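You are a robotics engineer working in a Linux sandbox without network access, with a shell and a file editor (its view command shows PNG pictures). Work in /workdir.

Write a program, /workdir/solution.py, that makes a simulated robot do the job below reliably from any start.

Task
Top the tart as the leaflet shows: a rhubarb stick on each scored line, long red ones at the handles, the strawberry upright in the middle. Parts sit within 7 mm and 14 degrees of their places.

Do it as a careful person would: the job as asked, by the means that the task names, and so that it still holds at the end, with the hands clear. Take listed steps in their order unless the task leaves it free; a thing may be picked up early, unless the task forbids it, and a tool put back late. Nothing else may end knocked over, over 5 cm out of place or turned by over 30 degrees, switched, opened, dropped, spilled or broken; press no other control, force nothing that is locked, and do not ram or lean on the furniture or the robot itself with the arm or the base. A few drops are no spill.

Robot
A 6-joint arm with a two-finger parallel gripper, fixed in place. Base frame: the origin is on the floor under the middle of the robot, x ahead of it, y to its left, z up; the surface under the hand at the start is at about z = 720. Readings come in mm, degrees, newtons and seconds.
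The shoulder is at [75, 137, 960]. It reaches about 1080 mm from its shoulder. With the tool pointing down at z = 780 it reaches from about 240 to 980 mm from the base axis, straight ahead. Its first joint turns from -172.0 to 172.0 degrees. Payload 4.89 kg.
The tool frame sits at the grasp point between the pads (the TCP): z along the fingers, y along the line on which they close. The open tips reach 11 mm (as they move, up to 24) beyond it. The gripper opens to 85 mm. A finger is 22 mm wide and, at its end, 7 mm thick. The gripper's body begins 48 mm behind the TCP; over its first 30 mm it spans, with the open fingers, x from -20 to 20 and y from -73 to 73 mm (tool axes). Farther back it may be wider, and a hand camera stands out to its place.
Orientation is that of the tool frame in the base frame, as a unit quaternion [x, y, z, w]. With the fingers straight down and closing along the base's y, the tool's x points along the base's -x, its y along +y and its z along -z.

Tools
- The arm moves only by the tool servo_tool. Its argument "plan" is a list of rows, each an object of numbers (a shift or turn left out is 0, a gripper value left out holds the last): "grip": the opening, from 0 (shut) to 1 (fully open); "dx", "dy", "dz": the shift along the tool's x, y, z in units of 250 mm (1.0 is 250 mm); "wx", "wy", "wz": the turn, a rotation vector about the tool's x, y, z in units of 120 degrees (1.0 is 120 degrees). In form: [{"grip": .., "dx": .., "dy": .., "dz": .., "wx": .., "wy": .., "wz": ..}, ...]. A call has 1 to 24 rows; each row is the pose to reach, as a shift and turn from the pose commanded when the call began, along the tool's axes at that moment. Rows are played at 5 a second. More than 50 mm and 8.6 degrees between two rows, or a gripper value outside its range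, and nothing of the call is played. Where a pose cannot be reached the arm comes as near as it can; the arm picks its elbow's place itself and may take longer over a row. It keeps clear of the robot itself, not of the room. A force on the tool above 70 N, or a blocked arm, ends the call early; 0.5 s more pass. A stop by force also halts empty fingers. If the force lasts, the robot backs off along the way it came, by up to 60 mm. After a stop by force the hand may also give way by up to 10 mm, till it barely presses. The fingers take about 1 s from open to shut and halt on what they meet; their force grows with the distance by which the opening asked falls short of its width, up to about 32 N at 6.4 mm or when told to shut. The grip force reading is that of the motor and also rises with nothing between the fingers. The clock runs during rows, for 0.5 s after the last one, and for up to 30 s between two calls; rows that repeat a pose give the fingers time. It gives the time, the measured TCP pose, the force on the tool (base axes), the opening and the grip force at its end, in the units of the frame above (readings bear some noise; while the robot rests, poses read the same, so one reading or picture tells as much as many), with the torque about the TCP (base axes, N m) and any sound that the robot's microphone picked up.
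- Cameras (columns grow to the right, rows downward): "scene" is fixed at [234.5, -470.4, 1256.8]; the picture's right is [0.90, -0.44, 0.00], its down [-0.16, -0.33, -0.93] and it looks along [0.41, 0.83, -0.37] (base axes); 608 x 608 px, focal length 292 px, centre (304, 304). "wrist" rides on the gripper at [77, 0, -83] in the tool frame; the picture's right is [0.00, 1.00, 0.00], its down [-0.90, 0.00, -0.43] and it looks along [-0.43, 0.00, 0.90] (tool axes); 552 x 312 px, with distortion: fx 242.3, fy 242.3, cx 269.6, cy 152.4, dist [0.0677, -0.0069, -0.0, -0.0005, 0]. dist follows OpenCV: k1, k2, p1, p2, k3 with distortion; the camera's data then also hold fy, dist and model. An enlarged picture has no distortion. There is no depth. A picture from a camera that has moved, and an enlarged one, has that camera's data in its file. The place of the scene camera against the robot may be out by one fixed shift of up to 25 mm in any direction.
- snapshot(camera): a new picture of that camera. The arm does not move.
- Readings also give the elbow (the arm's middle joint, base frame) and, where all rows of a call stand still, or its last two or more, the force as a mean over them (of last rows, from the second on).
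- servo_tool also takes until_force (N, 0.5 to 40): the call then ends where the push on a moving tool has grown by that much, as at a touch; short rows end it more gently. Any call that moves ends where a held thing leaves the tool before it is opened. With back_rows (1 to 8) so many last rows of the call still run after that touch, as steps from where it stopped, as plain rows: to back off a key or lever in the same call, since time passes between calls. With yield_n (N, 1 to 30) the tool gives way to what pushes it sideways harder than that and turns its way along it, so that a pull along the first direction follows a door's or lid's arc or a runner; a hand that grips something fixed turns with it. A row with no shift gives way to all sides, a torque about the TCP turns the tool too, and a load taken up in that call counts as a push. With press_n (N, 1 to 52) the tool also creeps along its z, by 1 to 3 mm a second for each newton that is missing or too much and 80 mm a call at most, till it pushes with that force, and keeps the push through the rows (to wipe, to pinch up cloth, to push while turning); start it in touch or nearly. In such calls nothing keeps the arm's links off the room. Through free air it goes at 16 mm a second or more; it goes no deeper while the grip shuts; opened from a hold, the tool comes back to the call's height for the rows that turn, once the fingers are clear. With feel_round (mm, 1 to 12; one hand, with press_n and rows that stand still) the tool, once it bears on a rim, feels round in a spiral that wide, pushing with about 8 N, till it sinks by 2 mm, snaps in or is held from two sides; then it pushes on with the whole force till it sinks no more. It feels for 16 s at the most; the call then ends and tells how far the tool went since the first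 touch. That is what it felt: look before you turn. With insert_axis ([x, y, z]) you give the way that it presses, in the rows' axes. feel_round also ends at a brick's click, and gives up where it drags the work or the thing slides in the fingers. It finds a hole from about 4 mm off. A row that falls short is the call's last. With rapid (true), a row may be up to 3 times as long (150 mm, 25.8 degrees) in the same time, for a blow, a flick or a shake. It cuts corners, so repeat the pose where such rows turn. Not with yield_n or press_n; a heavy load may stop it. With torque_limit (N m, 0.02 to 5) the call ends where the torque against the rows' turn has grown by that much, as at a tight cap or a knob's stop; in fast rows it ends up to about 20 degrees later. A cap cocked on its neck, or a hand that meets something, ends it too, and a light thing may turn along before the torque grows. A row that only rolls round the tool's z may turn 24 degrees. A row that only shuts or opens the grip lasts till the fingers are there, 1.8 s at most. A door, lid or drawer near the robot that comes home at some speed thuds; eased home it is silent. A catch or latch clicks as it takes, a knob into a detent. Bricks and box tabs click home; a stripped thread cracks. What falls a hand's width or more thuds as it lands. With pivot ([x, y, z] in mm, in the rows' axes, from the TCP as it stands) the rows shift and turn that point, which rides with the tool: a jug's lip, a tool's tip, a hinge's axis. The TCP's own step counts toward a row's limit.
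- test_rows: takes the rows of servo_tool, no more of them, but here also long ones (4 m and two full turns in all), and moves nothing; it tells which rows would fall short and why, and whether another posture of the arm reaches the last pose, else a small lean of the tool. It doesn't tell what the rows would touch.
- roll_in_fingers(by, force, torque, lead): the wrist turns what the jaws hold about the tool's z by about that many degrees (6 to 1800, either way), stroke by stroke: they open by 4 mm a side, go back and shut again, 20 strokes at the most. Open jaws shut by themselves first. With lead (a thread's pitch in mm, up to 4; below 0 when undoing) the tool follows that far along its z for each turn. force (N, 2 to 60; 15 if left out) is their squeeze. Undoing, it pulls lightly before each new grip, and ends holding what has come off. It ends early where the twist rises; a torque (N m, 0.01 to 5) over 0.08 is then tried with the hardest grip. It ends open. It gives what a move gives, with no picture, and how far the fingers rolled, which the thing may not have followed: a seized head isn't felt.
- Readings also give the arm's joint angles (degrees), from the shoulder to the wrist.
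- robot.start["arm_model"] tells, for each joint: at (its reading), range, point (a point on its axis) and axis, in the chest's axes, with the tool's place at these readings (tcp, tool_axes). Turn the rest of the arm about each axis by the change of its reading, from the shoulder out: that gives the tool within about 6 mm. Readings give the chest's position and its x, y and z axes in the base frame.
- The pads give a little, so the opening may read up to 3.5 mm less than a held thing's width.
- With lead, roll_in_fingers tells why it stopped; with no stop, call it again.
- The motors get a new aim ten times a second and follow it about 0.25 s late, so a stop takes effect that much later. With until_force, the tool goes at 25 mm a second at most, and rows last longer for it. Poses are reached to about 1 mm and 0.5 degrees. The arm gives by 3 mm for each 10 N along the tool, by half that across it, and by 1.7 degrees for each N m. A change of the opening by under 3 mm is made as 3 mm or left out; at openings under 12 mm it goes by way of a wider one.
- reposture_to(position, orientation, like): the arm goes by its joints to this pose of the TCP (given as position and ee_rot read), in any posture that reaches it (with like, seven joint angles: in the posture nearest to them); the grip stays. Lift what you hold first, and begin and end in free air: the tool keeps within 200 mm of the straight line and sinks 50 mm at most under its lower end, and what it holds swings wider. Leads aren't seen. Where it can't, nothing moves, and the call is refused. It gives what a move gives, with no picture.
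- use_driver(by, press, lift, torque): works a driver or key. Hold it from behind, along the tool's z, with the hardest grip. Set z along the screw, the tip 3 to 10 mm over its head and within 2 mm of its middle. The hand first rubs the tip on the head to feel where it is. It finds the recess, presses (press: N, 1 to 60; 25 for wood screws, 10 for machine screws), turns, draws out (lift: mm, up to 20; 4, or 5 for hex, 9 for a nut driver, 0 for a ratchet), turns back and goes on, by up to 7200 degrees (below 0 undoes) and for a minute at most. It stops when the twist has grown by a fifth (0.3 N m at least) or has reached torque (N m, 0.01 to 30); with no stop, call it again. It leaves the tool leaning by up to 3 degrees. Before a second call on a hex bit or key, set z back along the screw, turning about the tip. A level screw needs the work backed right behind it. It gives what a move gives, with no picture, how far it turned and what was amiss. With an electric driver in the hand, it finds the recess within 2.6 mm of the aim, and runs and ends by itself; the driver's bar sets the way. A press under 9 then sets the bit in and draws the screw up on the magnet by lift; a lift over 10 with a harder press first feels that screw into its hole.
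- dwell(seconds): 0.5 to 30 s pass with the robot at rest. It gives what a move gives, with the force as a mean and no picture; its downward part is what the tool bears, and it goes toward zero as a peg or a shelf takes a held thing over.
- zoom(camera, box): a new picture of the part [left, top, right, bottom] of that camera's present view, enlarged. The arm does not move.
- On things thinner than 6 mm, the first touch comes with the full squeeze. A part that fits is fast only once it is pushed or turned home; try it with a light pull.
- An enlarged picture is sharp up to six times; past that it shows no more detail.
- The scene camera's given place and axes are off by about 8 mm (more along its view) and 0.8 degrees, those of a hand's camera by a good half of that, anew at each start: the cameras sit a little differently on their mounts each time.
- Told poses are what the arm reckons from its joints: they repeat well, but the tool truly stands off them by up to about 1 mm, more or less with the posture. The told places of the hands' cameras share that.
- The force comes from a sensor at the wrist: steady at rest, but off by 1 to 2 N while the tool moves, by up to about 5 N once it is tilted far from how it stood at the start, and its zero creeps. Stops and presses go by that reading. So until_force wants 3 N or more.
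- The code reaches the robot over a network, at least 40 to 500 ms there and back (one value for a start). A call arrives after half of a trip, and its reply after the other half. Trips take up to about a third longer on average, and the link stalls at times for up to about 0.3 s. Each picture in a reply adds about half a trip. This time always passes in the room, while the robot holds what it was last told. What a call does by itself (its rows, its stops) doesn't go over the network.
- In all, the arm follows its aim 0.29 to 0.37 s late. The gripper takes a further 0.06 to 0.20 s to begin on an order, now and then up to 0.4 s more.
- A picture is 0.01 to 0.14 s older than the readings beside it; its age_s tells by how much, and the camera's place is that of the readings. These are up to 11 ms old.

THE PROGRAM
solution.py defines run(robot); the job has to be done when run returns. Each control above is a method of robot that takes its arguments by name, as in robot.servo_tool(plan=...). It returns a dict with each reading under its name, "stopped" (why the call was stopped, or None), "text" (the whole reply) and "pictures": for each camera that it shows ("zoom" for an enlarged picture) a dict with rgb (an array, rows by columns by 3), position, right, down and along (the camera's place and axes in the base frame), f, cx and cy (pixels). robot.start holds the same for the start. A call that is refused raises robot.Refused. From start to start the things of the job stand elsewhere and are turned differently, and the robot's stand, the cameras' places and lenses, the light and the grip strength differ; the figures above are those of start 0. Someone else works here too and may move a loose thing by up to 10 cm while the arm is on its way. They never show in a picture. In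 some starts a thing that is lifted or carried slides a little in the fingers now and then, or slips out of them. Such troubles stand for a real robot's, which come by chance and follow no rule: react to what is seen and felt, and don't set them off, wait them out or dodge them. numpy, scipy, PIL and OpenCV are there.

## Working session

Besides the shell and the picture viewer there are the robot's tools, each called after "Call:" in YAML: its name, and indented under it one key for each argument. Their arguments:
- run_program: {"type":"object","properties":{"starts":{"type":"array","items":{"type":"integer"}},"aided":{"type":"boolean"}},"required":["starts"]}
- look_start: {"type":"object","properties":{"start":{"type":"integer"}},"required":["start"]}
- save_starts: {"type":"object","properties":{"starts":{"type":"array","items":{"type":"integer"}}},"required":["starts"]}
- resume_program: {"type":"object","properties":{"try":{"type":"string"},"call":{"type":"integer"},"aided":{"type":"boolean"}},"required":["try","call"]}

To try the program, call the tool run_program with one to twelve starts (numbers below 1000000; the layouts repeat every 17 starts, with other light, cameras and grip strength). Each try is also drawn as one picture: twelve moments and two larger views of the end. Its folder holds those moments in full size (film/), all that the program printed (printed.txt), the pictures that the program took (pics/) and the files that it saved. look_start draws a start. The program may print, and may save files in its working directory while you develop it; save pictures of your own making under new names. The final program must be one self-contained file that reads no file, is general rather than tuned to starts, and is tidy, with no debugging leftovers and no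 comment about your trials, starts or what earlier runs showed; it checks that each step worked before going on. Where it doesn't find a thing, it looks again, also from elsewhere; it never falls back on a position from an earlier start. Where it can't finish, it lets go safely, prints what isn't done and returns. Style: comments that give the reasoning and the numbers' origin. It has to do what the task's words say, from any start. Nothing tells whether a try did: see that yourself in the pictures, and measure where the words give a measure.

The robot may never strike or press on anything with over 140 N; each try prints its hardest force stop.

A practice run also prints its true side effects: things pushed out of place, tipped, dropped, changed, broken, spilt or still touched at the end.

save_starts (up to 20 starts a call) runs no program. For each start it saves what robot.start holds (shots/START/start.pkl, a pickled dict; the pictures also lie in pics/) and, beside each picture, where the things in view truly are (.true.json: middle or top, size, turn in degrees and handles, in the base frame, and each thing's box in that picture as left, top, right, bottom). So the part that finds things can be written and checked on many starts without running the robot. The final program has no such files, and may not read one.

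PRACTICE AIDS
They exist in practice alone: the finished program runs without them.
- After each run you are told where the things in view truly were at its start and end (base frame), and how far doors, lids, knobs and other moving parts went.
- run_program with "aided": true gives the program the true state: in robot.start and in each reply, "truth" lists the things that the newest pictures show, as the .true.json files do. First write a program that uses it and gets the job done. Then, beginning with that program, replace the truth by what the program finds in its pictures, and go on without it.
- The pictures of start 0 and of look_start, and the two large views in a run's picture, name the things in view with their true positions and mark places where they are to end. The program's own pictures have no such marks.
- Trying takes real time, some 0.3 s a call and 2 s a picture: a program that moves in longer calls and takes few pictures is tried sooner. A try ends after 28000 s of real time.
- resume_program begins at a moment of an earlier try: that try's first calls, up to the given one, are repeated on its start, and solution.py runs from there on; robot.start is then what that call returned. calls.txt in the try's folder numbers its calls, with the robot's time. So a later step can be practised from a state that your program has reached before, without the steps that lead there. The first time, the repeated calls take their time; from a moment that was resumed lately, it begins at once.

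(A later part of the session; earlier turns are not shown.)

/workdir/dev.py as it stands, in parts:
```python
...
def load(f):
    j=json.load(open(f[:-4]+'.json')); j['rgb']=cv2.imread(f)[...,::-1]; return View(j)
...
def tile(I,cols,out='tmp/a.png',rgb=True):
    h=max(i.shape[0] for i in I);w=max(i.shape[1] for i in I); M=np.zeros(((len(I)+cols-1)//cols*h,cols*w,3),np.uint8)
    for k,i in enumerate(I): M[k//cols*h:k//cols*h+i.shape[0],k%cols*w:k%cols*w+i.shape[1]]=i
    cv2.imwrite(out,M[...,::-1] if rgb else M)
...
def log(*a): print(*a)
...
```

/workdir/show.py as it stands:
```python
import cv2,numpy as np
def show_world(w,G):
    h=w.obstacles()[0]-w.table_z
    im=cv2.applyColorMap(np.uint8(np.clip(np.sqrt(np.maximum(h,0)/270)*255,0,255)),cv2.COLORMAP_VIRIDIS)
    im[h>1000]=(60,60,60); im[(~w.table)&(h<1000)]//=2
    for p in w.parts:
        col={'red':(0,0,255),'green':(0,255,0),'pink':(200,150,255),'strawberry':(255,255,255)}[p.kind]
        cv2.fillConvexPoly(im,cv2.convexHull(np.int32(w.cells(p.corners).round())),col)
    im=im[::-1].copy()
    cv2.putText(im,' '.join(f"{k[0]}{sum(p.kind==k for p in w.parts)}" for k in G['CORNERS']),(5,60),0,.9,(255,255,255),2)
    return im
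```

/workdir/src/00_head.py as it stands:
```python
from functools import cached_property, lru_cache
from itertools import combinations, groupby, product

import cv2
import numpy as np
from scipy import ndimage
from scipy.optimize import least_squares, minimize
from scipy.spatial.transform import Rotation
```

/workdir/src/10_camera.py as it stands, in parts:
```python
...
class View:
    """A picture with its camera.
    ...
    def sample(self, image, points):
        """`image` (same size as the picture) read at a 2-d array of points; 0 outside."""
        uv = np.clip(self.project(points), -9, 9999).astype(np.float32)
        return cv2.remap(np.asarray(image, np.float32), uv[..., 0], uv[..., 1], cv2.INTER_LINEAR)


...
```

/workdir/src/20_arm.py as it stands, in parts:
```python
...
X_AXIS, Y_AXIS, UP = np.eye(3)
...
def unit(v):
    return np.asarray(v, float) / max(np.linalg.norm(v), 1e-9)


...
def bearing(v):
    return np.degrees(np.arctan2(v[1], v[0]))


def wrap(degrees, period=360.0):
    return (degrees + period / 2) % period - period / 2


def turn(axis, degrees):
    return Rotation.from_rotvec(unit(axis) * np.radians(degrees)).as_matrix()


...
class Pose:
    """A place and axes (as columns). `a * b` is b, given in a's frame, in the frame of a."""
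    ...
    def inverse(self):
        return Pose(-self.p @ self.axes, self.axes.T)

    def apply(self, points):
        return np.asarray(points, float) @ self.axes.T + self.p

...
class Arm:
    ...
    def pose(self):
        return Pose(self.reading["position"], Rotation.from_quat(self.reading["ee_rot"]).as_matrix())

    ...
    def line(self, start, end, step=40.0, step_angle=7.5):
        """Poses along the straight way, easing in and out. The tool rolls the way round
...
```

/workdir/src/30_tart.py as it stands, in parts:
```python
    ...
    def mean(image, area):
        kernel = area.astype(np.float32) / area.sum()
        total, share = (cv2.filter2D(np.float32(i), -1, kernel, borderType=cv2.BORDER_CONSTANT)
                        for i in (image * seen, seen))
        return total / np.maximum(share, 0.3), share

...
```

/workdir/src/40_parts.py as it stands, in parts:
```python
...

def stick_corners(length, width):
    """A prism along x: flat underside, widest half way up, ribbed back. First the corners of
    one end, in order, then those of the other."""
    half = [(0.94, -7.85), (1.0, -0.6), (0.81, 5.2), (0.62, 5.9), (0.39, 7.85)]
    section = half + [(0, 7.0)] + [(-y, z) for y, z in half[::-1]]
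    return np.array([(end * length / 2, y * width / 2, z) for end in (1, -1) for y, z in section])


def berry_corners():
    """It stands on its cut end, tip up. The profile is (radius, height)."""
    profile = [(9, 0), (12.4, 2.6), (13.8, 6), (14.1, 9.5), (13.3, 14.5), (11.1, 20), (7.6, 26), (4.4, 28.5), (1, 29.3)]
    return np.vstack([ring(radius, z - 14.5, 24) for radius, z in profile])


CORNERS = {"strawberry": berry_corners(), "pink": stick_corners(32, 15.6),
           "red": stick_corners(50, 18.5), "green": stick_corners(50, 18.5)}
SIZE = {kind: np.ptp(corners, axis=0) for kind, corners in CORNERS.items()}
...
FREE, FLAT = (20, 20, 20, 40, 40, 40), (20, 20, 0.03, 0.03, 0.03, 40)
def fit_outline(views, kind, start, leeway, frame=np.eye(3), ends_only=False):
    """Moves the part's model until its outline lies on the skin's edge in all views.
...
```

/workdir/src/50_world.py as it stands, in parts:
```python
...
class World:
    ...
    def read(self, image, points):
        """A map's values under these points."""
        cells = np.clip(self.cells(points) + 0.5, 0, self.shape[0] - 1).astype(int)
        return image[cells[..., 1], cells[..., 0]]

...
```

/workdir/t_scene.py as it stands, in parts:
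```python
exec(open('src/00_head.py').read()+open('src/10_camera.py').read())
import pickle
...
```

View /workdir/tmp/a.png

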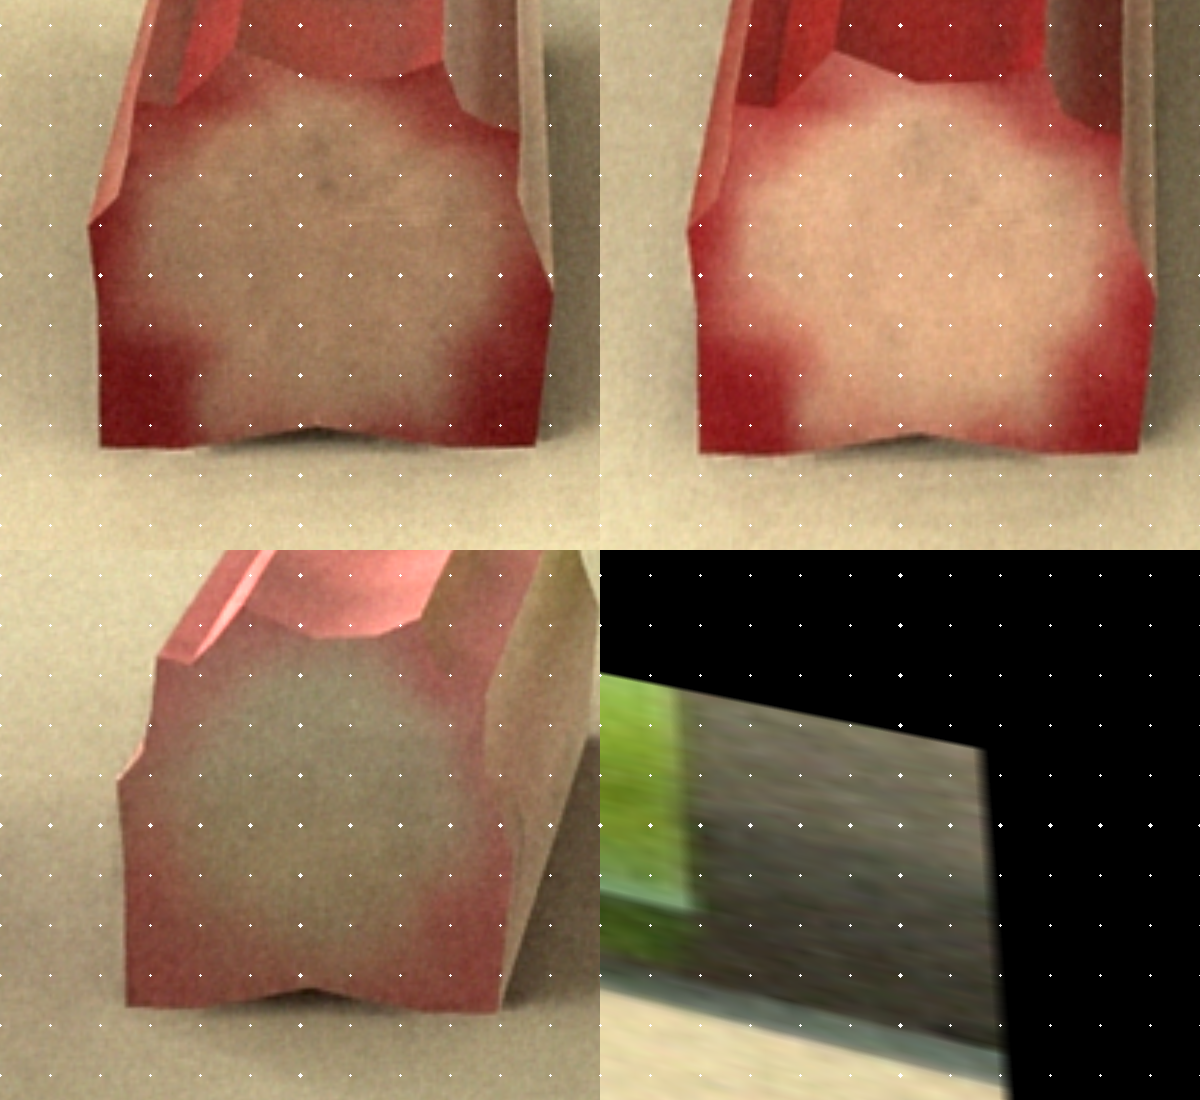

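```bash
cd /workdir && python3 - <<'E'
import re
s=open('src/40_parts.py').read()
old=s[s.index('def stick_corners'):s.index('def berry_corners')]
new='''# A stick's cross-section, measured on its cut end: (share of the half width, height in mm).
# The underside is flat; the back has four ribs and is a little lopsided.
SECTION = np.array([(0.945, -7.85), (1.01, -1.55), (0.87, 2.1), (0.875, 4.7), (0.615, 5.7), (0.54, 7.6), (0.2, 6.85),
                    (-0.35, 7.95), (-0.615, 5.85), (-0.795, 6.0), (-0.865, 2.4), (-0.99, 1.0), (-0.945, -7.85)])
CREASES = np.array([1, 0.5, 0, 1, 0.3, 1, 0, 1, 1, 1, 0.5, 1, 1])      # how clearly each corner shows as a line
RESTING_ROLLS = (0, 87, 110, 176, -102)       # the faces of its hull that lie under its middle


def stick_corners(length, width):
    """A prism along x: first the corners of one end, in order, then those of the other."""
    return np.array([(end * length / 2, y * width / 2, z) for end in (1, -1) for y, z in SECTION])


'''
s=s.replace(old,new)
s+='''

ROLLS = np.arange(-180, 180, 3)


def crease_evidence(view, kind, pose):
    """For a stick on the axis of `pose`, rolled by each of ROLLS: how well the lengthwise lines in
    the picture agree with its creases. The outline says little about which way up a stick lies,
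    but its back shows sharp lines and its underside none."""
    step, slack = 0.1, 18                                # mm; and steps by which the pose may be off
    eye = pose.inverse().apply(view.position)[1:]
    sight = -unit(eye)
    across = np.array([-sight[1], sight[0]])
    u, x = np.meshgrid(np.arange(-16, 16, step), np.linspace(-1, 1, 21) * (SIZE[kind][0] / 2 - 8))
    blur = max(0.13, 0.9 * np.linalg.norm(view.position - pose.p) / view.f[0]) / step
    profiles = []
    for skew in np.radians(np.arange(-3, 3.1, 0.5)):     # the lines are sharpest when followed exactly
        points = pose.apply(np.dstack([x, (u + skew * x)[..., None] * across]))
        logs = np.log([view.sample(view.rgb[..., channel], points) + 10 for channel in range(3)])
        steps = ndimage.gaussian_filter1d(logs, blur, order=1) * blur * 2.5 * (view.sample(view.clear, points) > 0.99)
        profiles.append(np.sqrt(np.mean(np.median(steps, 1) ** 2, 0)))
    contrast = max(profiles, key=lambda profile: np.sum(profile ** 2))
    # Streaks in the skin change the brightness by 1 to 4 per cent, creases mostly by more than 10.
    is_line = np.clip(np.log(np.maximum(contrast, 1e-3) / 0.05), -1, 2)

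    evidence = []
    for roll in ROLLS:
        rays = CORNERS[kind][:len(SECTION), 1:] @ turn(X_AXIS, roll)[1:, 1:].T - eye
        depth = rays @ sight
        place = rays @ across / depth * np.linalg.norm(eye)
        share = (place[:, None] - place) / (np.roll(place, -1) - place + 1e-9)
        behind = depth[:, None] - (depth + share * (np.roll(depth, -1) - depth))
        weight = CREASES * ~((share > 0) & (share < 1) & (behind > 0.1)).any(1)
        weight[[place.argmin(), place.argmax()]] = 1
        lines = (weight[:, None] * np.exp(-0.5 * ((u[0] - place[:, None]) / (blur * step)) ** 2)).max(0)
        evidence.append(np.correlate(is_line, lines[slack:-slack]).max() / (2.5 * blur))
    return np.array(evidence)
'''
open('src/40_parts.py','w').write(s)
E
cat > t2.py <<'E'
from dev import *
S=pickle.load(open('tmp/S.pkl','rb'))
R=[]
for s in S:
    t=s['t']; k=s['kind']; V=[View(*v) for v in s['views']]; tilt=t.get('tilt',0)
    st=Pose(t['centre'],turn(UP,t['yaw']))
    sc,p=fit_outline(V,k,st,FLAT if tilt==0 or tilt>80 else FREE)
    p=Pose(p.p,turn(UP,bearing(p.axes[:,0]))@turn(Y_AXIS,-np.degrees(np.arcsin(p.axes[2,0]))))
    t0=time.time()
    E=np.array([sum(crease_evidence(v,k,q) for v in V) for q in (p,Pose(p.p,p.axes@turn(UP,180)))]); dt=time.time()-t0
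    h,i=np.unravel_index(E.argmax(),E.shape); up=E[:,np.abs(ROLLS)<10].max(); other=E[:,np.abs(ROLLS)>45].max()
    R.append((tilt,up-other))
    if tilt>0 or h or abs(ROLLS[i])>6 or up-other<3: print(s['run'][5:],s['idx'],k,'tilt',tilt,'-> flip',h,'roll',ROLLS[i],'best %.1f up %.1f other %.1f'%(E.max(),up,other),'outline %.2f'%sc)
R=np.array(R); print(np.percentile(R[R[:,0]==0,1],[0,5,50]),dt)
E
python3 t2.py
```

```text
010_start4 [17, 18] pink tilt 0 -> flip 1 roll 9 best 12.3 up 12.3 other 7.4 outline 0.89
010_start4 [25, 26] pink tilt 25 -> flip 0 roll 3 best 10.5 up 10.5 other 6.3 outline 0.78
010_start4 [29, 30] pink tilt 0 -> flip 0 roll 0 best 5.2 up 5.2 other 5.1 outline 0.94
010_start4 [36, 37] pink tilt 0 -> flip 1 roll 156 best -5.6 up -12.4 other -5.6 outline 0.00
011_start4 [18, 19] pink tilt 0 -> flip 0 roll 0 best 5.7 up 5.7 other 5.1 outline 0.82
011_start4 [29, 30] pink tilt 25 -> flip 0 roll 3 best 12.4 up 12.4 other 7.1 outline 0.77
011_start4 [32, 33] pink tilt 0 -> flip 1 roll -111 best 4.9 up 4.2 other 4.9 outline 0.90
011_start4 [38, 39] pink tilt 0 -> flip 0 roll 0 best 5.5 up 5.5 other 5.3 outline 0.82
011_start3 [28, 29] pink tilt 0 -> flip 0 roll 0 best 6.5 up 6.5 other 6.1 outline 0.58
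011_start3 [64, 65] red tilt 0 -> flip 1 roll -12 best 16.0 up 14.5 other 11.6 outline 0.78
011_start3 [83, 84] green tilt 0 -> flip 0 roll 0 best 15.5 up 15.5 other 12.6 outline 0.79
011_start3 [98, 99] green tilt 28 -> flip 0 roll 27 best 13.0 up 6.3 other 11.2 outline 0.89
011_start3 [101, 102] green tilt 10 -> flip 0 roll -6 best 12.1 up 12.1 other 6.9 outline 0.87
011_start3 [105, 106] green tilt 172 -> flip 1 roll 0 best 5.6 up 5.6 other 5.5 outline 0.63
011_start3 [108, 109] green tilt 87 -> flip 1 roll -84 best 8.9 up 5.7 other 8.9 outline 0.52
011_start11 [27, 28] pink tilt 88 -> flip 0 roll 87 best 11.7 up 6.6 other 11.7 outline 0.63
011_start11 [34, 35] pink tilt 0 -> flip 0 roll 0 best 7.5 up 7.5 other 4.6 outline 0.81
011_start11 [120, 121] green tilt 19 -> flip 0 roll 15 best 8.1 up 4.6 other 6.9 outline 0.89
011_start11 [136, 137] green tilt 16 -> flip 1 roll -6 best 16.2 up 16.2 other 11.2 outline 0.87
011_start13 [24, 25] pink tilt 177 -> flip 1 roll 177 best 6.9 up -1.6 other 6.9 outline 0.40
011_start13 [27, 28] pink tilt 177 -> flip 0 roll -180 best 3.0 up -0.7 other 3.0 outline 0.44
011_start13 [30, 31] pink tilt 100 -> flip 0 roll 171 best 6.4 up 0.5 other 6.4 outline 0.55
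011_start13 [33, 34] pink tilt 0 -> flip 0 roll 0 best 7.4 up 7.4 other 5.1 outline 0.68
011_start13 [36, 37] pink tilt 100 -> flip 0 roll 171 best 5.7 up 0.8 other 5.7 outline 0.52
011_start13 [48, 49] pink tilt 29 -> flip 0 roll -24 best 10.0 up 2.4 other 6.9 outline 0.81
011_start13 [52, 53] pink tilt 0 -> flip 0 roll 0 best 8.3 up 8.3 other 7.9 outline 0.82
011_start13 [58, 59] pink tilt 0 -> flip 0 roll 0 best 7.6 up 7.6 other 5.2 outline 0.82
011_start13 [93, 94] red tilt 10 -> flip 0 roll -6 best 20.6 up 20.6 other 13.5 outline 0.85
011_start13 [112, 113] green tilt 17 -> flip 0 roll -15 best 15.8 up 12.3 other 8.7 outline 0.82
011_start13 [119, 120] green tilt 19 -> flip 0 roll 15 best 8.2 up 6.8 other 8.0 outline 0.74
011_start13 [123, 124] green tilt 87 -> flip 0 roll 87 best 9.5 up 4.5 other 9.5 outline 0.32
011_start13 [130, 131] green tilt 164 -> flip 0 roll -168 best 4.4 up 3.2 other 4.4 outline 0.54
011_start13 [133, 134] green tilt 102 -> flip 0 roll -102 best 7.3 up 3.9 other 7.3 outline 0.54
011_start13 [144, 145] green tilt 102 -> flip 0 roll -102 best 6.6 up 3.3 other 6.6 outline 0.50
011_start13 [147, 148] green tilt 102 -> flip 0 roll -99 best 8.9 up 3.2 other 8.9 outline 0.55
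011_start13 [159, 160] green tilt 102 -> flip 0 roll -102 best 7.5 up 4.1 other 7.5 outline 0.41
011_start13 [162, 163] green tilt 102 -> flip 0 roll -99 best 8.7 up 2.6 other 8.7 outline 0.57
011_start13 [174, 175] green tilt 102 -> flip 0 roll -102 best 7.6 up 4.1 other 7.6 outline 0.43
011_start13 [177, 178] green tilt 102 -> flip 0 roll -99 best 8.3 up 2.7 other 8.3 outline 0.56
011_start15 [28, 29] pink tilt 0 -> flip 0 roll -174 best 3.7 up 3.7 other 3.7 outline 0.81
011_start15 [32, 33] pink tilt 0 -> flip 0 roll 171 best 4.1 up 2.7 other 4.1 outline 0.81
011_start15 [36, 37] pink tilt 0 -> flip 0 roll 0 best 8.1 up 8.1 other 6.5 outline 0.63
011_start15 [42, 43] pink tilt 0 -> flip 0 roll 0 best 4.7 up 4.7 other 4.3 outline 0.75
011_start15 [74, 75] red tilt 10 -> flip 0 roll 0 best 17.1 up 17.1 other 12.2 outline 0.90
011_start15 [82, 83] green tilt 0 -> flip 0 roll 0 best 7.3 up 7.3 other 7.2 outline 0.87
011_start15 [86, 87] green tilt 0 -> flip 1 roll -96 best 7.5 up 7.0 other 7.5 outline 0.88
011_start15 [102, 103] green tilt 156 -> flip 0 roll 93 best 5.9 up 3.7 other 5.9 outline 0.58
011_start15 [107, 108] green tilt 177 -> flip 0 roll -177 best 8.7 up 0.7 other 8.7 outline 0.51
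011_start15 [110, 111] green tilt 102 -> flip 0 roll -102 best 8.6 up 4.0 other 8.6 outline 0.58
011_start15 [117, 118] green tilt 102 -> flip 0 roll -102 best 9.5 up 4.1 other 9.5 outline 0.78
011_start15 [134, 135] green tilt 102 -> flip 0 roll -102 best 11.3 up 6.3 other 11.3 outline 0.53
011_start15 [148, 149] green tilt 102 -> flip 0 roll -102 best 9.6 up 3.9 other 9.6 outline 0.82
011_start15 [155, 156] green tilt 102 -> flip 0 roll -102 best 11.3 up 6.4 other 11.3 outline 0.54
011_start15 [168, 169] green tilt 102 -> flip 0 roll -102 best 9.3 up 4.0 other 9.3 outline 0.81
011_start15 [188, 189] green tilt 102 -> flip 0 roll -102 best 11.5 up 6.3 other 11.5 outline 0.54
011_start15 [202, 203] green tilt 102 -> flip 0 roll -102 best 11.2 up 6.1 other 11.2 outline 0.52
011_start15 [216, 217] green tilt 102 -> flip 0 roll -102 best 12.2 up 6.2 other 12.2 outline 0.50
011_start15 [231, 232] green tilt 102 -> flip 0 roll -102 best 11.5 up 6.1 other 11.5 outline 0.52
011_start0 [217, 218] red tilt 10 -> flip 0 roll 3 best 21.7 up 21.7 other 14.2 outline 0.89
011_start0 [347, 348] green tilt 0 -> flip 0 roll 0 best 9.4 up 9.4 other 8.4 outline 0.86
011_start0 [356, 357] green tilt 14 -> flip 0 roll -3 best 18.4 up 18.4 other 9.4 outline 0.68
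[-6.84  0.18  5.5 ] 0.14969730377197266
```

```bash
cd /workdir && cat > t3.py <<'E'
from dev import *
import matplotlib; matplotlib.use('Agg')
E
python3 t3.py 2>&1 | tail -1; cat > t3.py <<'E'
from dev import *
S=pickle.load(open('tmp/S.pkl','rb'))
want=[('011_start15',28),('011_start15',32),('011_start15',82),('011_start15',86),('011_start4',32),('011_start3',105),('011_start13',30),('011_start15',102)]
I=[]
for s in S:
    if (s['run'][5:],s['idx'][0]) not in want: continue
    t=s['t']; k=s['kind']; V=[View(*v) for v in s['views']]; tilt=t.get('tilt',0)
    roll={172:172,100:-100,156:-156}.get(tilt,0)
    sc,p=fit_outline(V,k,Pose(t['centre'],turn(UP,t['yaw'])@turn(X_AXIS,roll)),FLAT)
    for v in V:
        eye=p.inverse().apply(v.position)[1:]; d=-unit(eye); n=np.array([-d[1],d[0]])
        u,x=np.meshgrid(np.arange(-16,16,.08),np.linspace(-1,1,140)*(SIZE[k][0]/2-8))
        P=p.apply(np.dstack([x,u[...,None]*n])); im=np.stack([v.sample(v.rgb[...,c],P) for c in range(3)],-1)
        g=np.sqrt(np.mean(np.median(ndimage.gaussian_filter1d(np.log(im+10),2,axis=1,order=1)*5,0)**2,-1))
        pl=np.zeros((160,im.shape[1],3),np.uint8)
        for lv in (.0125,.025,.05,.1,.2): cv2.line(pl,(0,int(80-30*np.log(lv/.05))),(999,int(80-30*np.log(lv/.05))),(70,70,70))
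        rays=CORNERS[k][:13,1:]-eye; pl_u=rays@n/(rays@d)*np.linalg.norm(eye)
        for a,w,dep in zip(pl_u,CREASES,rays@d-np.linalg.norm(eye)):
            if dep<4: cv2.line(pl,(int((a+16)/.08),0),(int((a+16)/.08),int(20+w*30)),(0,255,255))
        cv2.polylines(pl,[np.int32(np.c_[np.arange(len(g)),80-30*np.log(np.maximum(g,1e-3)/.05)])],False,(255,255,255))
        cv2.putText(pl,f"{s['run'][9:]} {s['idx'][0]} t{tilt}",(2,155),0,.5,(255,255,0))
        I.append(np.vstack([np.uint8(np.clip(im*1.3,0,255)),pl]))
tile(I,4)
E
python3 t3.py
```

```text
ModuleNotFoundError: No module named 'matplotlib'
```

View /workdir/tmp/a.png

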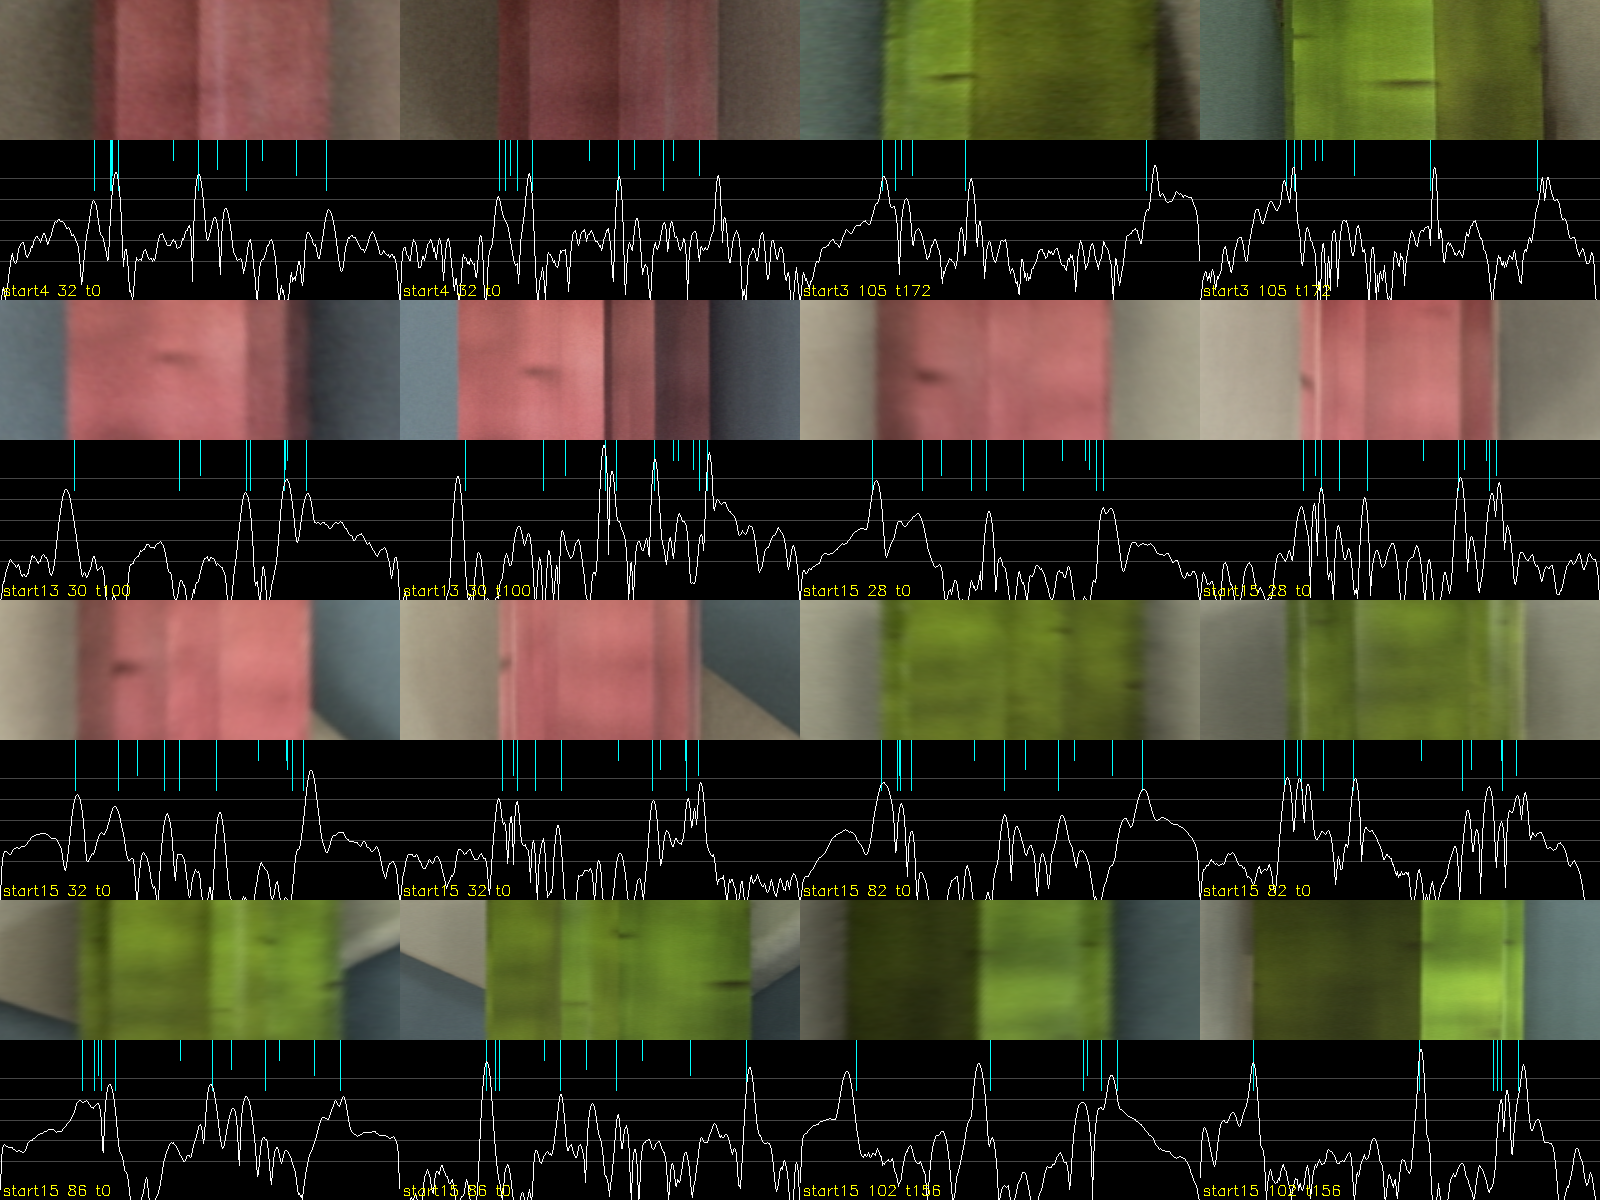

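```bash
cd /workdir && cat > t3.py <<'E'
from dev import *
from scipy.signal import find_peaks
S=pickle.load(open('tmp/S.pkl','rb'))
def lines(view,kind,pose):
    step=0.1
    eye = pose.inverse().apply(view.position)[1:]; sight=-unit(eye); across=np.array([-sight[1],sight[0]])
    u, x = np.meshgrid(np.arange(-16, 16, step), np.linspace(-1, 1, 21) * (SIZE[kind][0] / 2 - 8))
    blur = max(0.13, 0.8 * np.linalg.norm(view.position - pose.p) / view.f[0]) / step
    P=[]
    for skew in np.radians(np.arange(-3, 3.1, 0.5)):
        points = pose.apply(np.dstack([x, (u + skew * x)[..., None] * across]))
        logs = np.log([view.sample(view.rgb[..., c], points) + 10 for c in range(3)])
        steps = ndimage.gaussian_filter1d(logs, blur, order=1) * blur * 2.5 * (view.sample(view.clear, points) > 0.99)
        P.append(np.sqrt(np.mean(np.median(steps, 1) ** 2, 0)))
    c=max(P,key=lambda p:np.sum(p**2))
    i,pr=find_peaks(c,prominence=0.012,wlen=int(9*blur)|1)
    return u[0][i],pr['prominences'],eye,blur*step
def corners(kind,eye,roll):
    sight=-unit(eye); across=np.array([-sight[1],sight[0]])
    rays = CORNERS[kind][:len(SECTION), 1:] @ turn(X_AXIS, roll)[1:, 1:].T - eye
    depth = rays @ sight; place = rays @ across / depth * np.linalg.norm(eye)
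    share = (place[:, None] - place) / (np.roll(place, -1) - place + 1e-9)
    behind = depth[:, None] - (depth + share * (np.roll(depth, -1) - depth))
    vis=~((share > 0) & (share < 1) & (behind > 0.1)).any(1); sil=np.zeros(len(place),bool); sil[[place.argmin(), place.argmax()]]=1
    return place,vis,sil
if __name__=='__main__':
  D=[]
  for s in S:
    t=s['t']; k=s['kind']; V=[View(*v) for v in s['views']]; tilt=t.get('tilt',0)
    roll={0:0,102:-102,100:-100,87:87,88:88,177:-177,172:-172,164:-164,156:156}.get(tilt)
    sc,p=fit_outline(V,k,Pose(t['centre'],turn(UP,t['yaw'])@turn(X_AXIS,roll or 0)),FLAT if roll is not None else FREE)
    if sc<0.2: continue
    p=Pose(p.p,turn(UP,bearing(p.axes[:,0]))@turn(Y_AXIS,-np.degrees(np.arcsin(p.axes[2,0]))))
    D.append(dict(name=f"{s['run'][5:]} {s['idx']}",kind=k,tilt=tilt,roll=roll,sc=sc,L=[lines(v,k,p) for v in V]))
  pickle.dump(D,open('tmp/D.pkl','wb'))
E
python3 t3.py; cat > t4.py <<'E'
from t3 import *
D=pickle.load(open('tmp/D.pkl','rb'))
rec=[]; clutter=[]; true=[]; span=0
for d in D:
    if d['roll'] is None or d['tilt'] in (172,164,156): continue
    for u,h,eye,bl in d['L']:
        place,vis,sil=corners(d['kind'],eye,d['roll'])
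        sh=np.arange(-1.8,1.8,.05)
        sc=[np.sum(np.log(1+(h/.03)**2*np.exp(-.5*((u[:,None]-place[vis]-s)/.3)**2).max(1))) for s in sh]; s=sh[np.argmax(sc)]
        ang=np.degrees(np.arctan2(eye[0],eye[1]))+d['roll']
        dist=np.abs(u[:,None]-place[vis]-s).min(1); ins=(u>place.min()+s-3)&(u<place.max()+s+3)
        clutter+=list(h[(dist>0.6)&ins]); true+=list(h[dist<=0.45]); span+=np.ptp(place)+6-1.1*vis.sum()
        for i in np.flatnonzero(vis):
            near=np.abs(u-place[i]-s)<0.6; j=np.argmax(np.where(near,h,0)); alone=np.sort(np.abs(place[vis]-place[i]))[1]>0.7
            rec.append((d['kind']=='pink',i,sil[i],alone,h[j]*near[j],u[j]-place[i]-s,ang))
R=np.array(rec,float)
for pink in (0,1):
  for i in range(13):
    for sil in (0,1):
        r=R[(R[:,0]==pink)&(R[:,1]==i)&(R[:,2]==sil)&(R[:,3]==1)]
        if len(r)>5:
            g=r[r[:,4]>.03]; o=''
            if len(g)>8:
                a=np.radians(g[:,6]); A=np.c_[np.cos(a),-np.sin(a)]; x=np.linalg.solve(A.T@A+np.eye(2),A.T@g[:,5]); o=f"dyz {x} res {np.std(g[:,5]-A@x):.2f}"
            print(pink,i,SECTION[i],'sil' if sil else '   ',len(r),'p(.02,.04,.1)',[round(np.mean(r[:,4]>t),2) for t in (.02,.04,.1)],o)
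b=[.012,.02,.03,.045,.07,.1,.2,2]
print('clutter/mm',(np.histogram(clutter,b)[0]/span).round(4).tolist()); print('true share',(np.histogram(true,b)[0]/len(true)).round(3).tolist())
E
python3 t4.py | sed 's/np.float64//g'
```

```text
0 0 [ 0.94 -7.85] sil 88 p(.02,.04,.1) [(0.94), (0.91), (0.78)] dyz [-0.16 -0.24] res 0.16
0 1 [ 1.01 -1.55]     65 p(.02,.04,.1) [(0.15), (0.05), (0.0)] 
0 1 [ 1.01 -1.55] sil 72 p(.02,.04,.1) [(0.89), (0.82), (0.64)] dyz [ 0.12 -0.09] res 0.33
0 2 [0.87 2.1 ]     64 p(.02,.04,.1) [(0.58), (0.31), (0.03)] dyz [ 0.07 -0.13] res 0.25
0 3 [0.88 4.7 ]     133 p(.02,.04,.1) [(0.96), (0.93), (0.78)] dyz [0.17 0.19] res 0.18
0 3 [0.88 4.7 ] sil 48 p(.02,.04,.1) [(0.92), (0.9), (0.83)] dyz [0.08 0.01] res 0.11
0 4 [0.61 5.7 ]     80 p(.02,.04,.1) [(0.49), (0.36), (0.19)] dyz [-0.13 -0.21] res 0.35
0 5 [0.54 7.6 ]     118 p(.02,.04,.1) [(0.91), (0.87), (0.76)] dyz [0.14 0.15] res 0.12
0 5 [0.54 7.6 ] sil 8 p(.02,.04,.1) [(1.0), (1.0), (1.0)] 
0 6 [0.2  6.85]     201 p(.02,.04,.1) [(0.39), (0.11), (0.04)] dyz [0.03 0.05] res 0.29
0 7 [-0.35  7.95]     193 p(.02,.04,.1) [(0.92), (0.89), (0.81)] dyz [-0.12  0.22] res 0.11
0 7 [-0.35  7.95] sil 6 p(.02,.04,.1) [(1.0), (1.0), (0.5)] 
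0 8 [-0.61  5.85]     192 p(.02,.04,.1) [(0.93), (0.91), (0.8)] dyz [-0.14 -0.12] res 0.14
0 9 [-0.8  6. ]     65 p(.02,.04,.1) [(0.98), (0.98), (0.8)] dyz [-0.    0.06] res 0.10
0 9 [-0.8  6. ] sil 74 p(.02,.04,.1) [(0.99), (0.99), (0.99)] dyz [0.16 0.31] res 0.12
0 10 [-0.86  2.4 ]     67 p(.02,.04,.1) [(0.61), (0.45), (0.19)] dyz [-0.04  0.3 ] res 0.34
0 11 [-0.99  1.  ]     67 p(.02,.04,.1) [(0.93), (0.82), (0.57)] dyz [-0.08 -0.01] res 0.18
0 11 [-0.99  1.  ] sil 87 p(.02,.04,.1) [(0.98), (0.98), (0.94)] dyz [-0.08  0.07] res 0.09
0 12 [-0.94 -7.85]     25 p(.02,.04,.1) [(0.88), (0.88), (0.88)] dyz [ 0.   -0.36] res 0.11
0 12 [-0.94 -7.85] sil 60 p(.02,.04,.1) [(0.88), (0.83), (0.7)] dyz [ 0.01 -0.14] res 0.08
1 0 [ 0.94 -7.85] sil 28 p(.02,.04,.1) [(1.0), (0.96), (0.64)] dyz [ 0.08 -0.11] res 0.12
1 1 [ 1.01 -1.55]     24 p(.02,.04,.1) [(0.08), (0.04), (0.0)] 
1 1 [ 1.01 -1.55] sil 12 p(.02,.04,.1) [(1.0), (1.0), (0.75)] dyz [ 0.23 -0.  ] res 0.06
1 2 [0.87 2.1 ]     22 p(.02,.04,.1) [(0.45), (0.14), (0.0)] 
1 3 [0.88 4.7 ]     33 p(.02,.04,.1) [(0.85), (0.79), (0.39)] dyz [0.16 0.11] res 0.10
1 3 [0.88 4.7 ] sil 9 p(.02,.04,.1) [(1.0), (0.89), (0.78)] 
1 4 [0.61 5.7 ]     24 p(.02,.04,.1) [(0.71), (0.5), (0.12)] dyz [ 0.3  -0.17] res 0.16
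1 5 [0.54 7.6 ]     29 p(.02,.04,.1) [(0.9), (0.83), (0.76)] dyz [0.11 0.23] res 0.10
1 5 [0.54 7.6 ] sil 7 p(.02,.04,.1) [(1.0), (1.0), (0.71)] 
1 6 [0.2  6.85]     58 p(.02,.04,.1) [(0.24), (0.07), (0.03)] 
1 7 [-0.35  7.95]     49 p(.02,.04,.1) [(0.94), (0.9), (0.8)] dyz [-0.13  0.28] res 0.12
1 8 [-0.61  5.85]     49 p(.02,.04,.1) [(0.88), (0.82), (0.57)] dyz [-0.08 -0.12] res 0.23
1 9 [-0.8  6. ]     19 p(.02,.04,.1) [(0.89), (0.89), (0.84)] dyz [0.02 0.13] res 0.15
1 9 [-0.8  6. ] sil 22 p(.02,.04,.1) [(1.0), (1.0), (0.82)] dyz [-0.12  0.13] res 0.11
1 10 [-0.86  2.4 ]     21 p(.02,.04,.1) [(0.33), (0.14), (0.0)] 
1 11 [-0.99  1.  ]     19 p(.02,.04,.1) [(0.32), (0.26), (0.16)] 
1 11 [-0.99  1.  ] sil 18 p(.02,.04,.1) [(1.0), (1.0), (0.78)] dyz [-0.19  0.06] res 0.13
1 12 [-0.94 -7.85] sil 18 p(.02,.04,.1) [(0.94), (0.89), (0.72)] dyz [ 0.03 -0.29] res 0.11
clutter/mm [0.1463, 0.0839, 0.0439, 0.0199, 0.0055, 0.006, 0.0013]
true share [0.075, 0.047, 0.055, 0.056, 0.072, 0.257, 0.437]
```

```bash
cd /workdir && python3 - <<'E'
s=open('src/40_parts.py').read()
old=s[s.index("# A stick's cross-section"):s.index('def stick_corners')]
new='''# A stick's cross-section, measured on its cut end: (share of the half width, height in mm).
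# The underside is flat; the back has four ribs and is a little lopsided.
SECTION = np.array([(0.94, -8.0), (1.015, -1.6), (0.875, 2.0), (0.89, 4.85), (0.62, 5.55), (0.555, 7.7), (0.2, 6.9),
                    (-0.365, 8.05), (-0.63, 5.75), (-0.79, 6.1), (-0.865, 2.6), (-0.995, 1.0), (-0.945, -8.0)])
# How often each of those corners shows as a line; the blunt ones are rounded off.
CREASES = np.array([0.9, 0.1, 0.35, 0.9, 0.45, 0.9, 0.15, 0.9, 0.9, 0.9, 0.4, 0.75, 0.9])
RESTING_ROLLS = (0, 87, 108, -177, -102)       # degrees; the faces of its hull that it can lie on


'''
s=s.replace(old,new)
s=s[:s.index('ROLLS = np.arange')]+'''def lengthwise_lines(view, kind, pose, across):
    """The lines that run along a stick in the picture: their places (mm along `across`, in
    the plane through its axis) and their steps in log brightness."""
    step = 0.1
    u, x = np.meshgrid(np.arange(-16, 16, step), np.linspace(-1, 1, 21) * (SIZE[kind][0] / 2 - 8))
    blur = max(0.13, 0.8 * np.linalg.norm(view.position - pose.p) / view.f[0]) / step
    profiles = []
    for skew in np.radians(np.arange(-3, 3.1, 0.5)):     # the lines are sharpest when followed exactly
        points = pose.apply(np.dstack([x, (u + skew * x)[..., None] * across]))
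        logs = np.log([view.sample(view.rgb[..., channel], points) + 10 for channel in range(3)])
        steps = ndimage.gaussian_filter1d(logs, blur, order=1) * blur * np.sqrt(2 * np.pi)
        steps *= view.sample(view.clear, points) > 0.99
        profiles.append(np.sqrt(np.mean(np.median(steps, 1) ** 2, 0)))
    peaks, found = find_peaks(max(profiles, key=np.linalg.norm), prominence=0.012, wlen=int(9 * blur) | 1)
    return u[0, peaks], found["prominences"]


def crease_evidence(view, kind, pose, rolls):
    """For a stick on the axis of `pose`, rolled by each of `rolls`: the log likelihood of the lines
    in the picture. An outline says little about which way up a stick lies, but its back shows
    sharp lines and its underside none."""
    eye = pose.inverse().apply(view.position)[1:]
    sight = -unit(eye)
    across = np.array([-sight[1], sight[0]])
    lines, contrast = lengthwise_lines(view, kind, pose, across)
    # Streaks in the skin change the brightness by up to 4 per cent, creases mostly by over 10.
    odds = np.minimum(0.45 + (contrast / 0.033) ** 2.7, 150)
    shifts, spread = np.arange(-2, 2.01, 0.1), 0.22       # mm: the pose's error, and that of one line
    evidence = []
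    for roll in rolls:
        rays = CORNERS[kind][:len(SECTION), 1:] @ turn(X_AXIS, roll)[1:, 1:].T - eye
        depth = rays @ sight
        place = rays @ across / depth * np.linalg.norm(eye)
        share = (place[:, None] - place) / (np.roll(place, -1) - place + 1e-9)
        behind = depth[:, None] - (depth + share * (np.roll(depth, -1) - depth))
        chance = CREASES * ~((share > 0) & (share < 1) & (behind > 0.1)).any(1)
        chance[[place.argmin(), place.argmax()]] = 0.9
        # Corners that fall close together make one line between them.
        weight = chance / np.maximum(np.exp(-0.5 * ((place[:, None] - place) / 0.45) ** 2) @ chance, 1e-3)
        gaps = (shifts[:, None] + place)[..., None] - lines
        met = np.exp(-0.5 * (gaps / spread) ** 2) @ odds / (spread * np.sqrt(2 * np.pi))
        evidence.append((np.log(1 - chance + chance * met) @ weight).max())
    return np.array(evidence)
'''
open('src/40_parts.py','w').write(s)
s=open('src/00_head.py').read()
s=s.replace("from scipy.spatial","from scipy.signal import find_peaks\nfrom scipy.spatial")
open('src/00_head.py','w').write(s)
E
cat > t2.py <<'E'
from dev import *
S=pickle.load(open('tmp/S.pkl','rb'))
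R=[]; ROLLS=np.arange(-180,180,3)
for s in S:
    t=s['t']; k=s['kind']; V=[View(*v) for v in s['views']]; tilt=t.get('tilt',0)
    st=Pose(t['centre'],turn(UP,t['yaw']))
    sc,p=fit_outline(V,k,st,FLAT if tilt==0 or tilt>80 else FREE)
    if sc<.2: continue
    p=Pose(p.p,turn(UP,bearing(p.axes[:,0]))@turn(Y_AXIS,-np.degrees(np.arcsin(p.axes[2,0]))))
    t0=time.time()
    E=np.array([sum(crease_evidence(v,k,q,ROLLS) for v in V) for q in (p,Pose(p.p,p.axes@turn(UP,180)))]); dt=time.time()-t0
    h,i=np.unravel_index(E.argmax(),E.shape); other=E[:,np.abs(wrap(np.abs(ROLLS)-abs(ROLLS[i])))>40].max()
    R.append((tilt,E.max()-other,sc))
    if tilt not in (0,102) or h or abs(abs(ROLLS[i])-tilt)>6 or E.max()-other<6: print(s['run'][5:],s['idx'],k,'tilt',tilt,'-> flip',h,'roll',ROLLS[i],'best %.1f margin %.1f'%(E.max(),E.max()-other),'outline %.2f'%sc)
R=np.array(R); print(np.percentile(R[R[:,0]==0,1],[0,5,50]),np.percentile(R[R[:,0]==0,2],[0,5,50]),dt)
E
python3 t2.py
```

```text
010_start4 [25, 26] pink tilt 25 -> flip 0 roll 0 best 44.7 margin 16.2 outline 0.78
011_start4 [29, 30] pink tilt 25 -> flip 0 roll 3 best 48.1 margin 18.2 outline 0.79
011_start3 [98, 99] green tilt 28 -> flip 0 roll 27 best 46.2 margin 9.1 outline 0.90
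011_start3 [101, 102] green tilt 10 -> flip 0 roll -6 best 32.4 margin 5.3 outline 0.87
011_start3 [105, 106] green tilt 172 -> flip 0 roll 9 best 26.9 margin 2.5 outline 0.64
011_start3 [108, 109] green tilt 87 -> flip 0 roll 87 best 41.5 margin 8.2 outline 0.53
011_start11 [27, 28] pink tilt 88 -> flip 0 roll 87 best 43.5 margin 9.3 outline 0.62
011_start11 [120, 121] green tilt 19 -> flip 0 roll 15 best 35.6 margin 12.0 outline 0.89
011_start11 [136, 137] green tilt 16 -> flip 0 roll 15 best 44.9 margin 7.9 outline 0.87
011_start13 [24, 25] pink tilt 177 -> flip 1 roll 177 best 21.1 margin 3.4 outline 0.42
011_start13 [27, 28] pink tilt 177 -> flip 0 roll -177 best 25.2 margin 3.5 outline 0.42
011_start13 [30, 31] pink tilt 100 -> flip 0 roll -102 best 32.1 margin 4.7 outline 0.55
011_start13 [36, 37] pink tilt 100 -> flip 0 roll -102 best 32.5 margin 7.3 outline 0.51
011_start13 [48, 49] pink tilt 29 -> flip 0 roll -24 best 36.4 margin 12.8 outline 0.86
011_start13 [93, 94] red tilt 10 -> flip 0 roll -6 best 67.7 margin 30.7 outline 0.86
011_start13 [112, 113] green tilt 17 -> flip 0 roll -15 best 59.2 margin 27.4 outline 0.82
011_start13 [119, 120] green tilt 19 -> flip 0 roll 18 best 23.5 margin 2.4 outline 0.76
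011_start13 [123, 124] green tilt 87 -> flip 0 roll 87 best 36.8 margin 16.5 outline 0.32
011_start13 [130, 131] green tilt 164 -> flip 0 roll 15 best 19.6 margin 0.3 outline 0.54
011_start13 [159, 160] green tilt 102 -> flip 0 roll -102 best 23.4 margin 5.9 outline 0.41
011_start13 [174, 175] green tilt 102 -> flip 0 roll -102 best 21.3 margin 5.4 outline 0.43
011_start15 [28, 29] pink tilt 0 -> flip 0 roll -3 best 23.3 margin 5.8 outline 0.83
011_start15 [32, 33] pink tilt 0 -> flip 0 roll 0 best 25.0 margin 5.6 outline 0.83
011_start15 [74, 75] red tilt 10 -> flip 0 roll 0 best 49.3 margin 9.8 outline 0.90
011_start15 [82, 83] green tilt 0 -> flip 1 roll 9 best 32.6 margin 2.8 outline 0.85
011_start15 [86, 87] green tilt 0 -> flip 0 roll 0 best 32.3 margin 3.1 outline 0.89
011_start15 [102, 103] green tilt 156 -> flip 0 roll 99 best 21.5 margin 1.4 outline 0.58
011_start15 [107, 108] green tilt 177 -> flip 0 roll -174 best 31.3 margin 11.5 outline 0.49
011_start0 [217, 218] red tilt 10 -> flip 0 roll 3 best 58.6 margin 18.5 outline 0.88
011_start0 [356, 357] green tilt 14 -> flip 0 roll -6 best 61.8 margin 28.2 outline 0.67
[ 2.82  8.92 18.87] [0.56 0.64 0.8 ] 0.19148516654968262
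```

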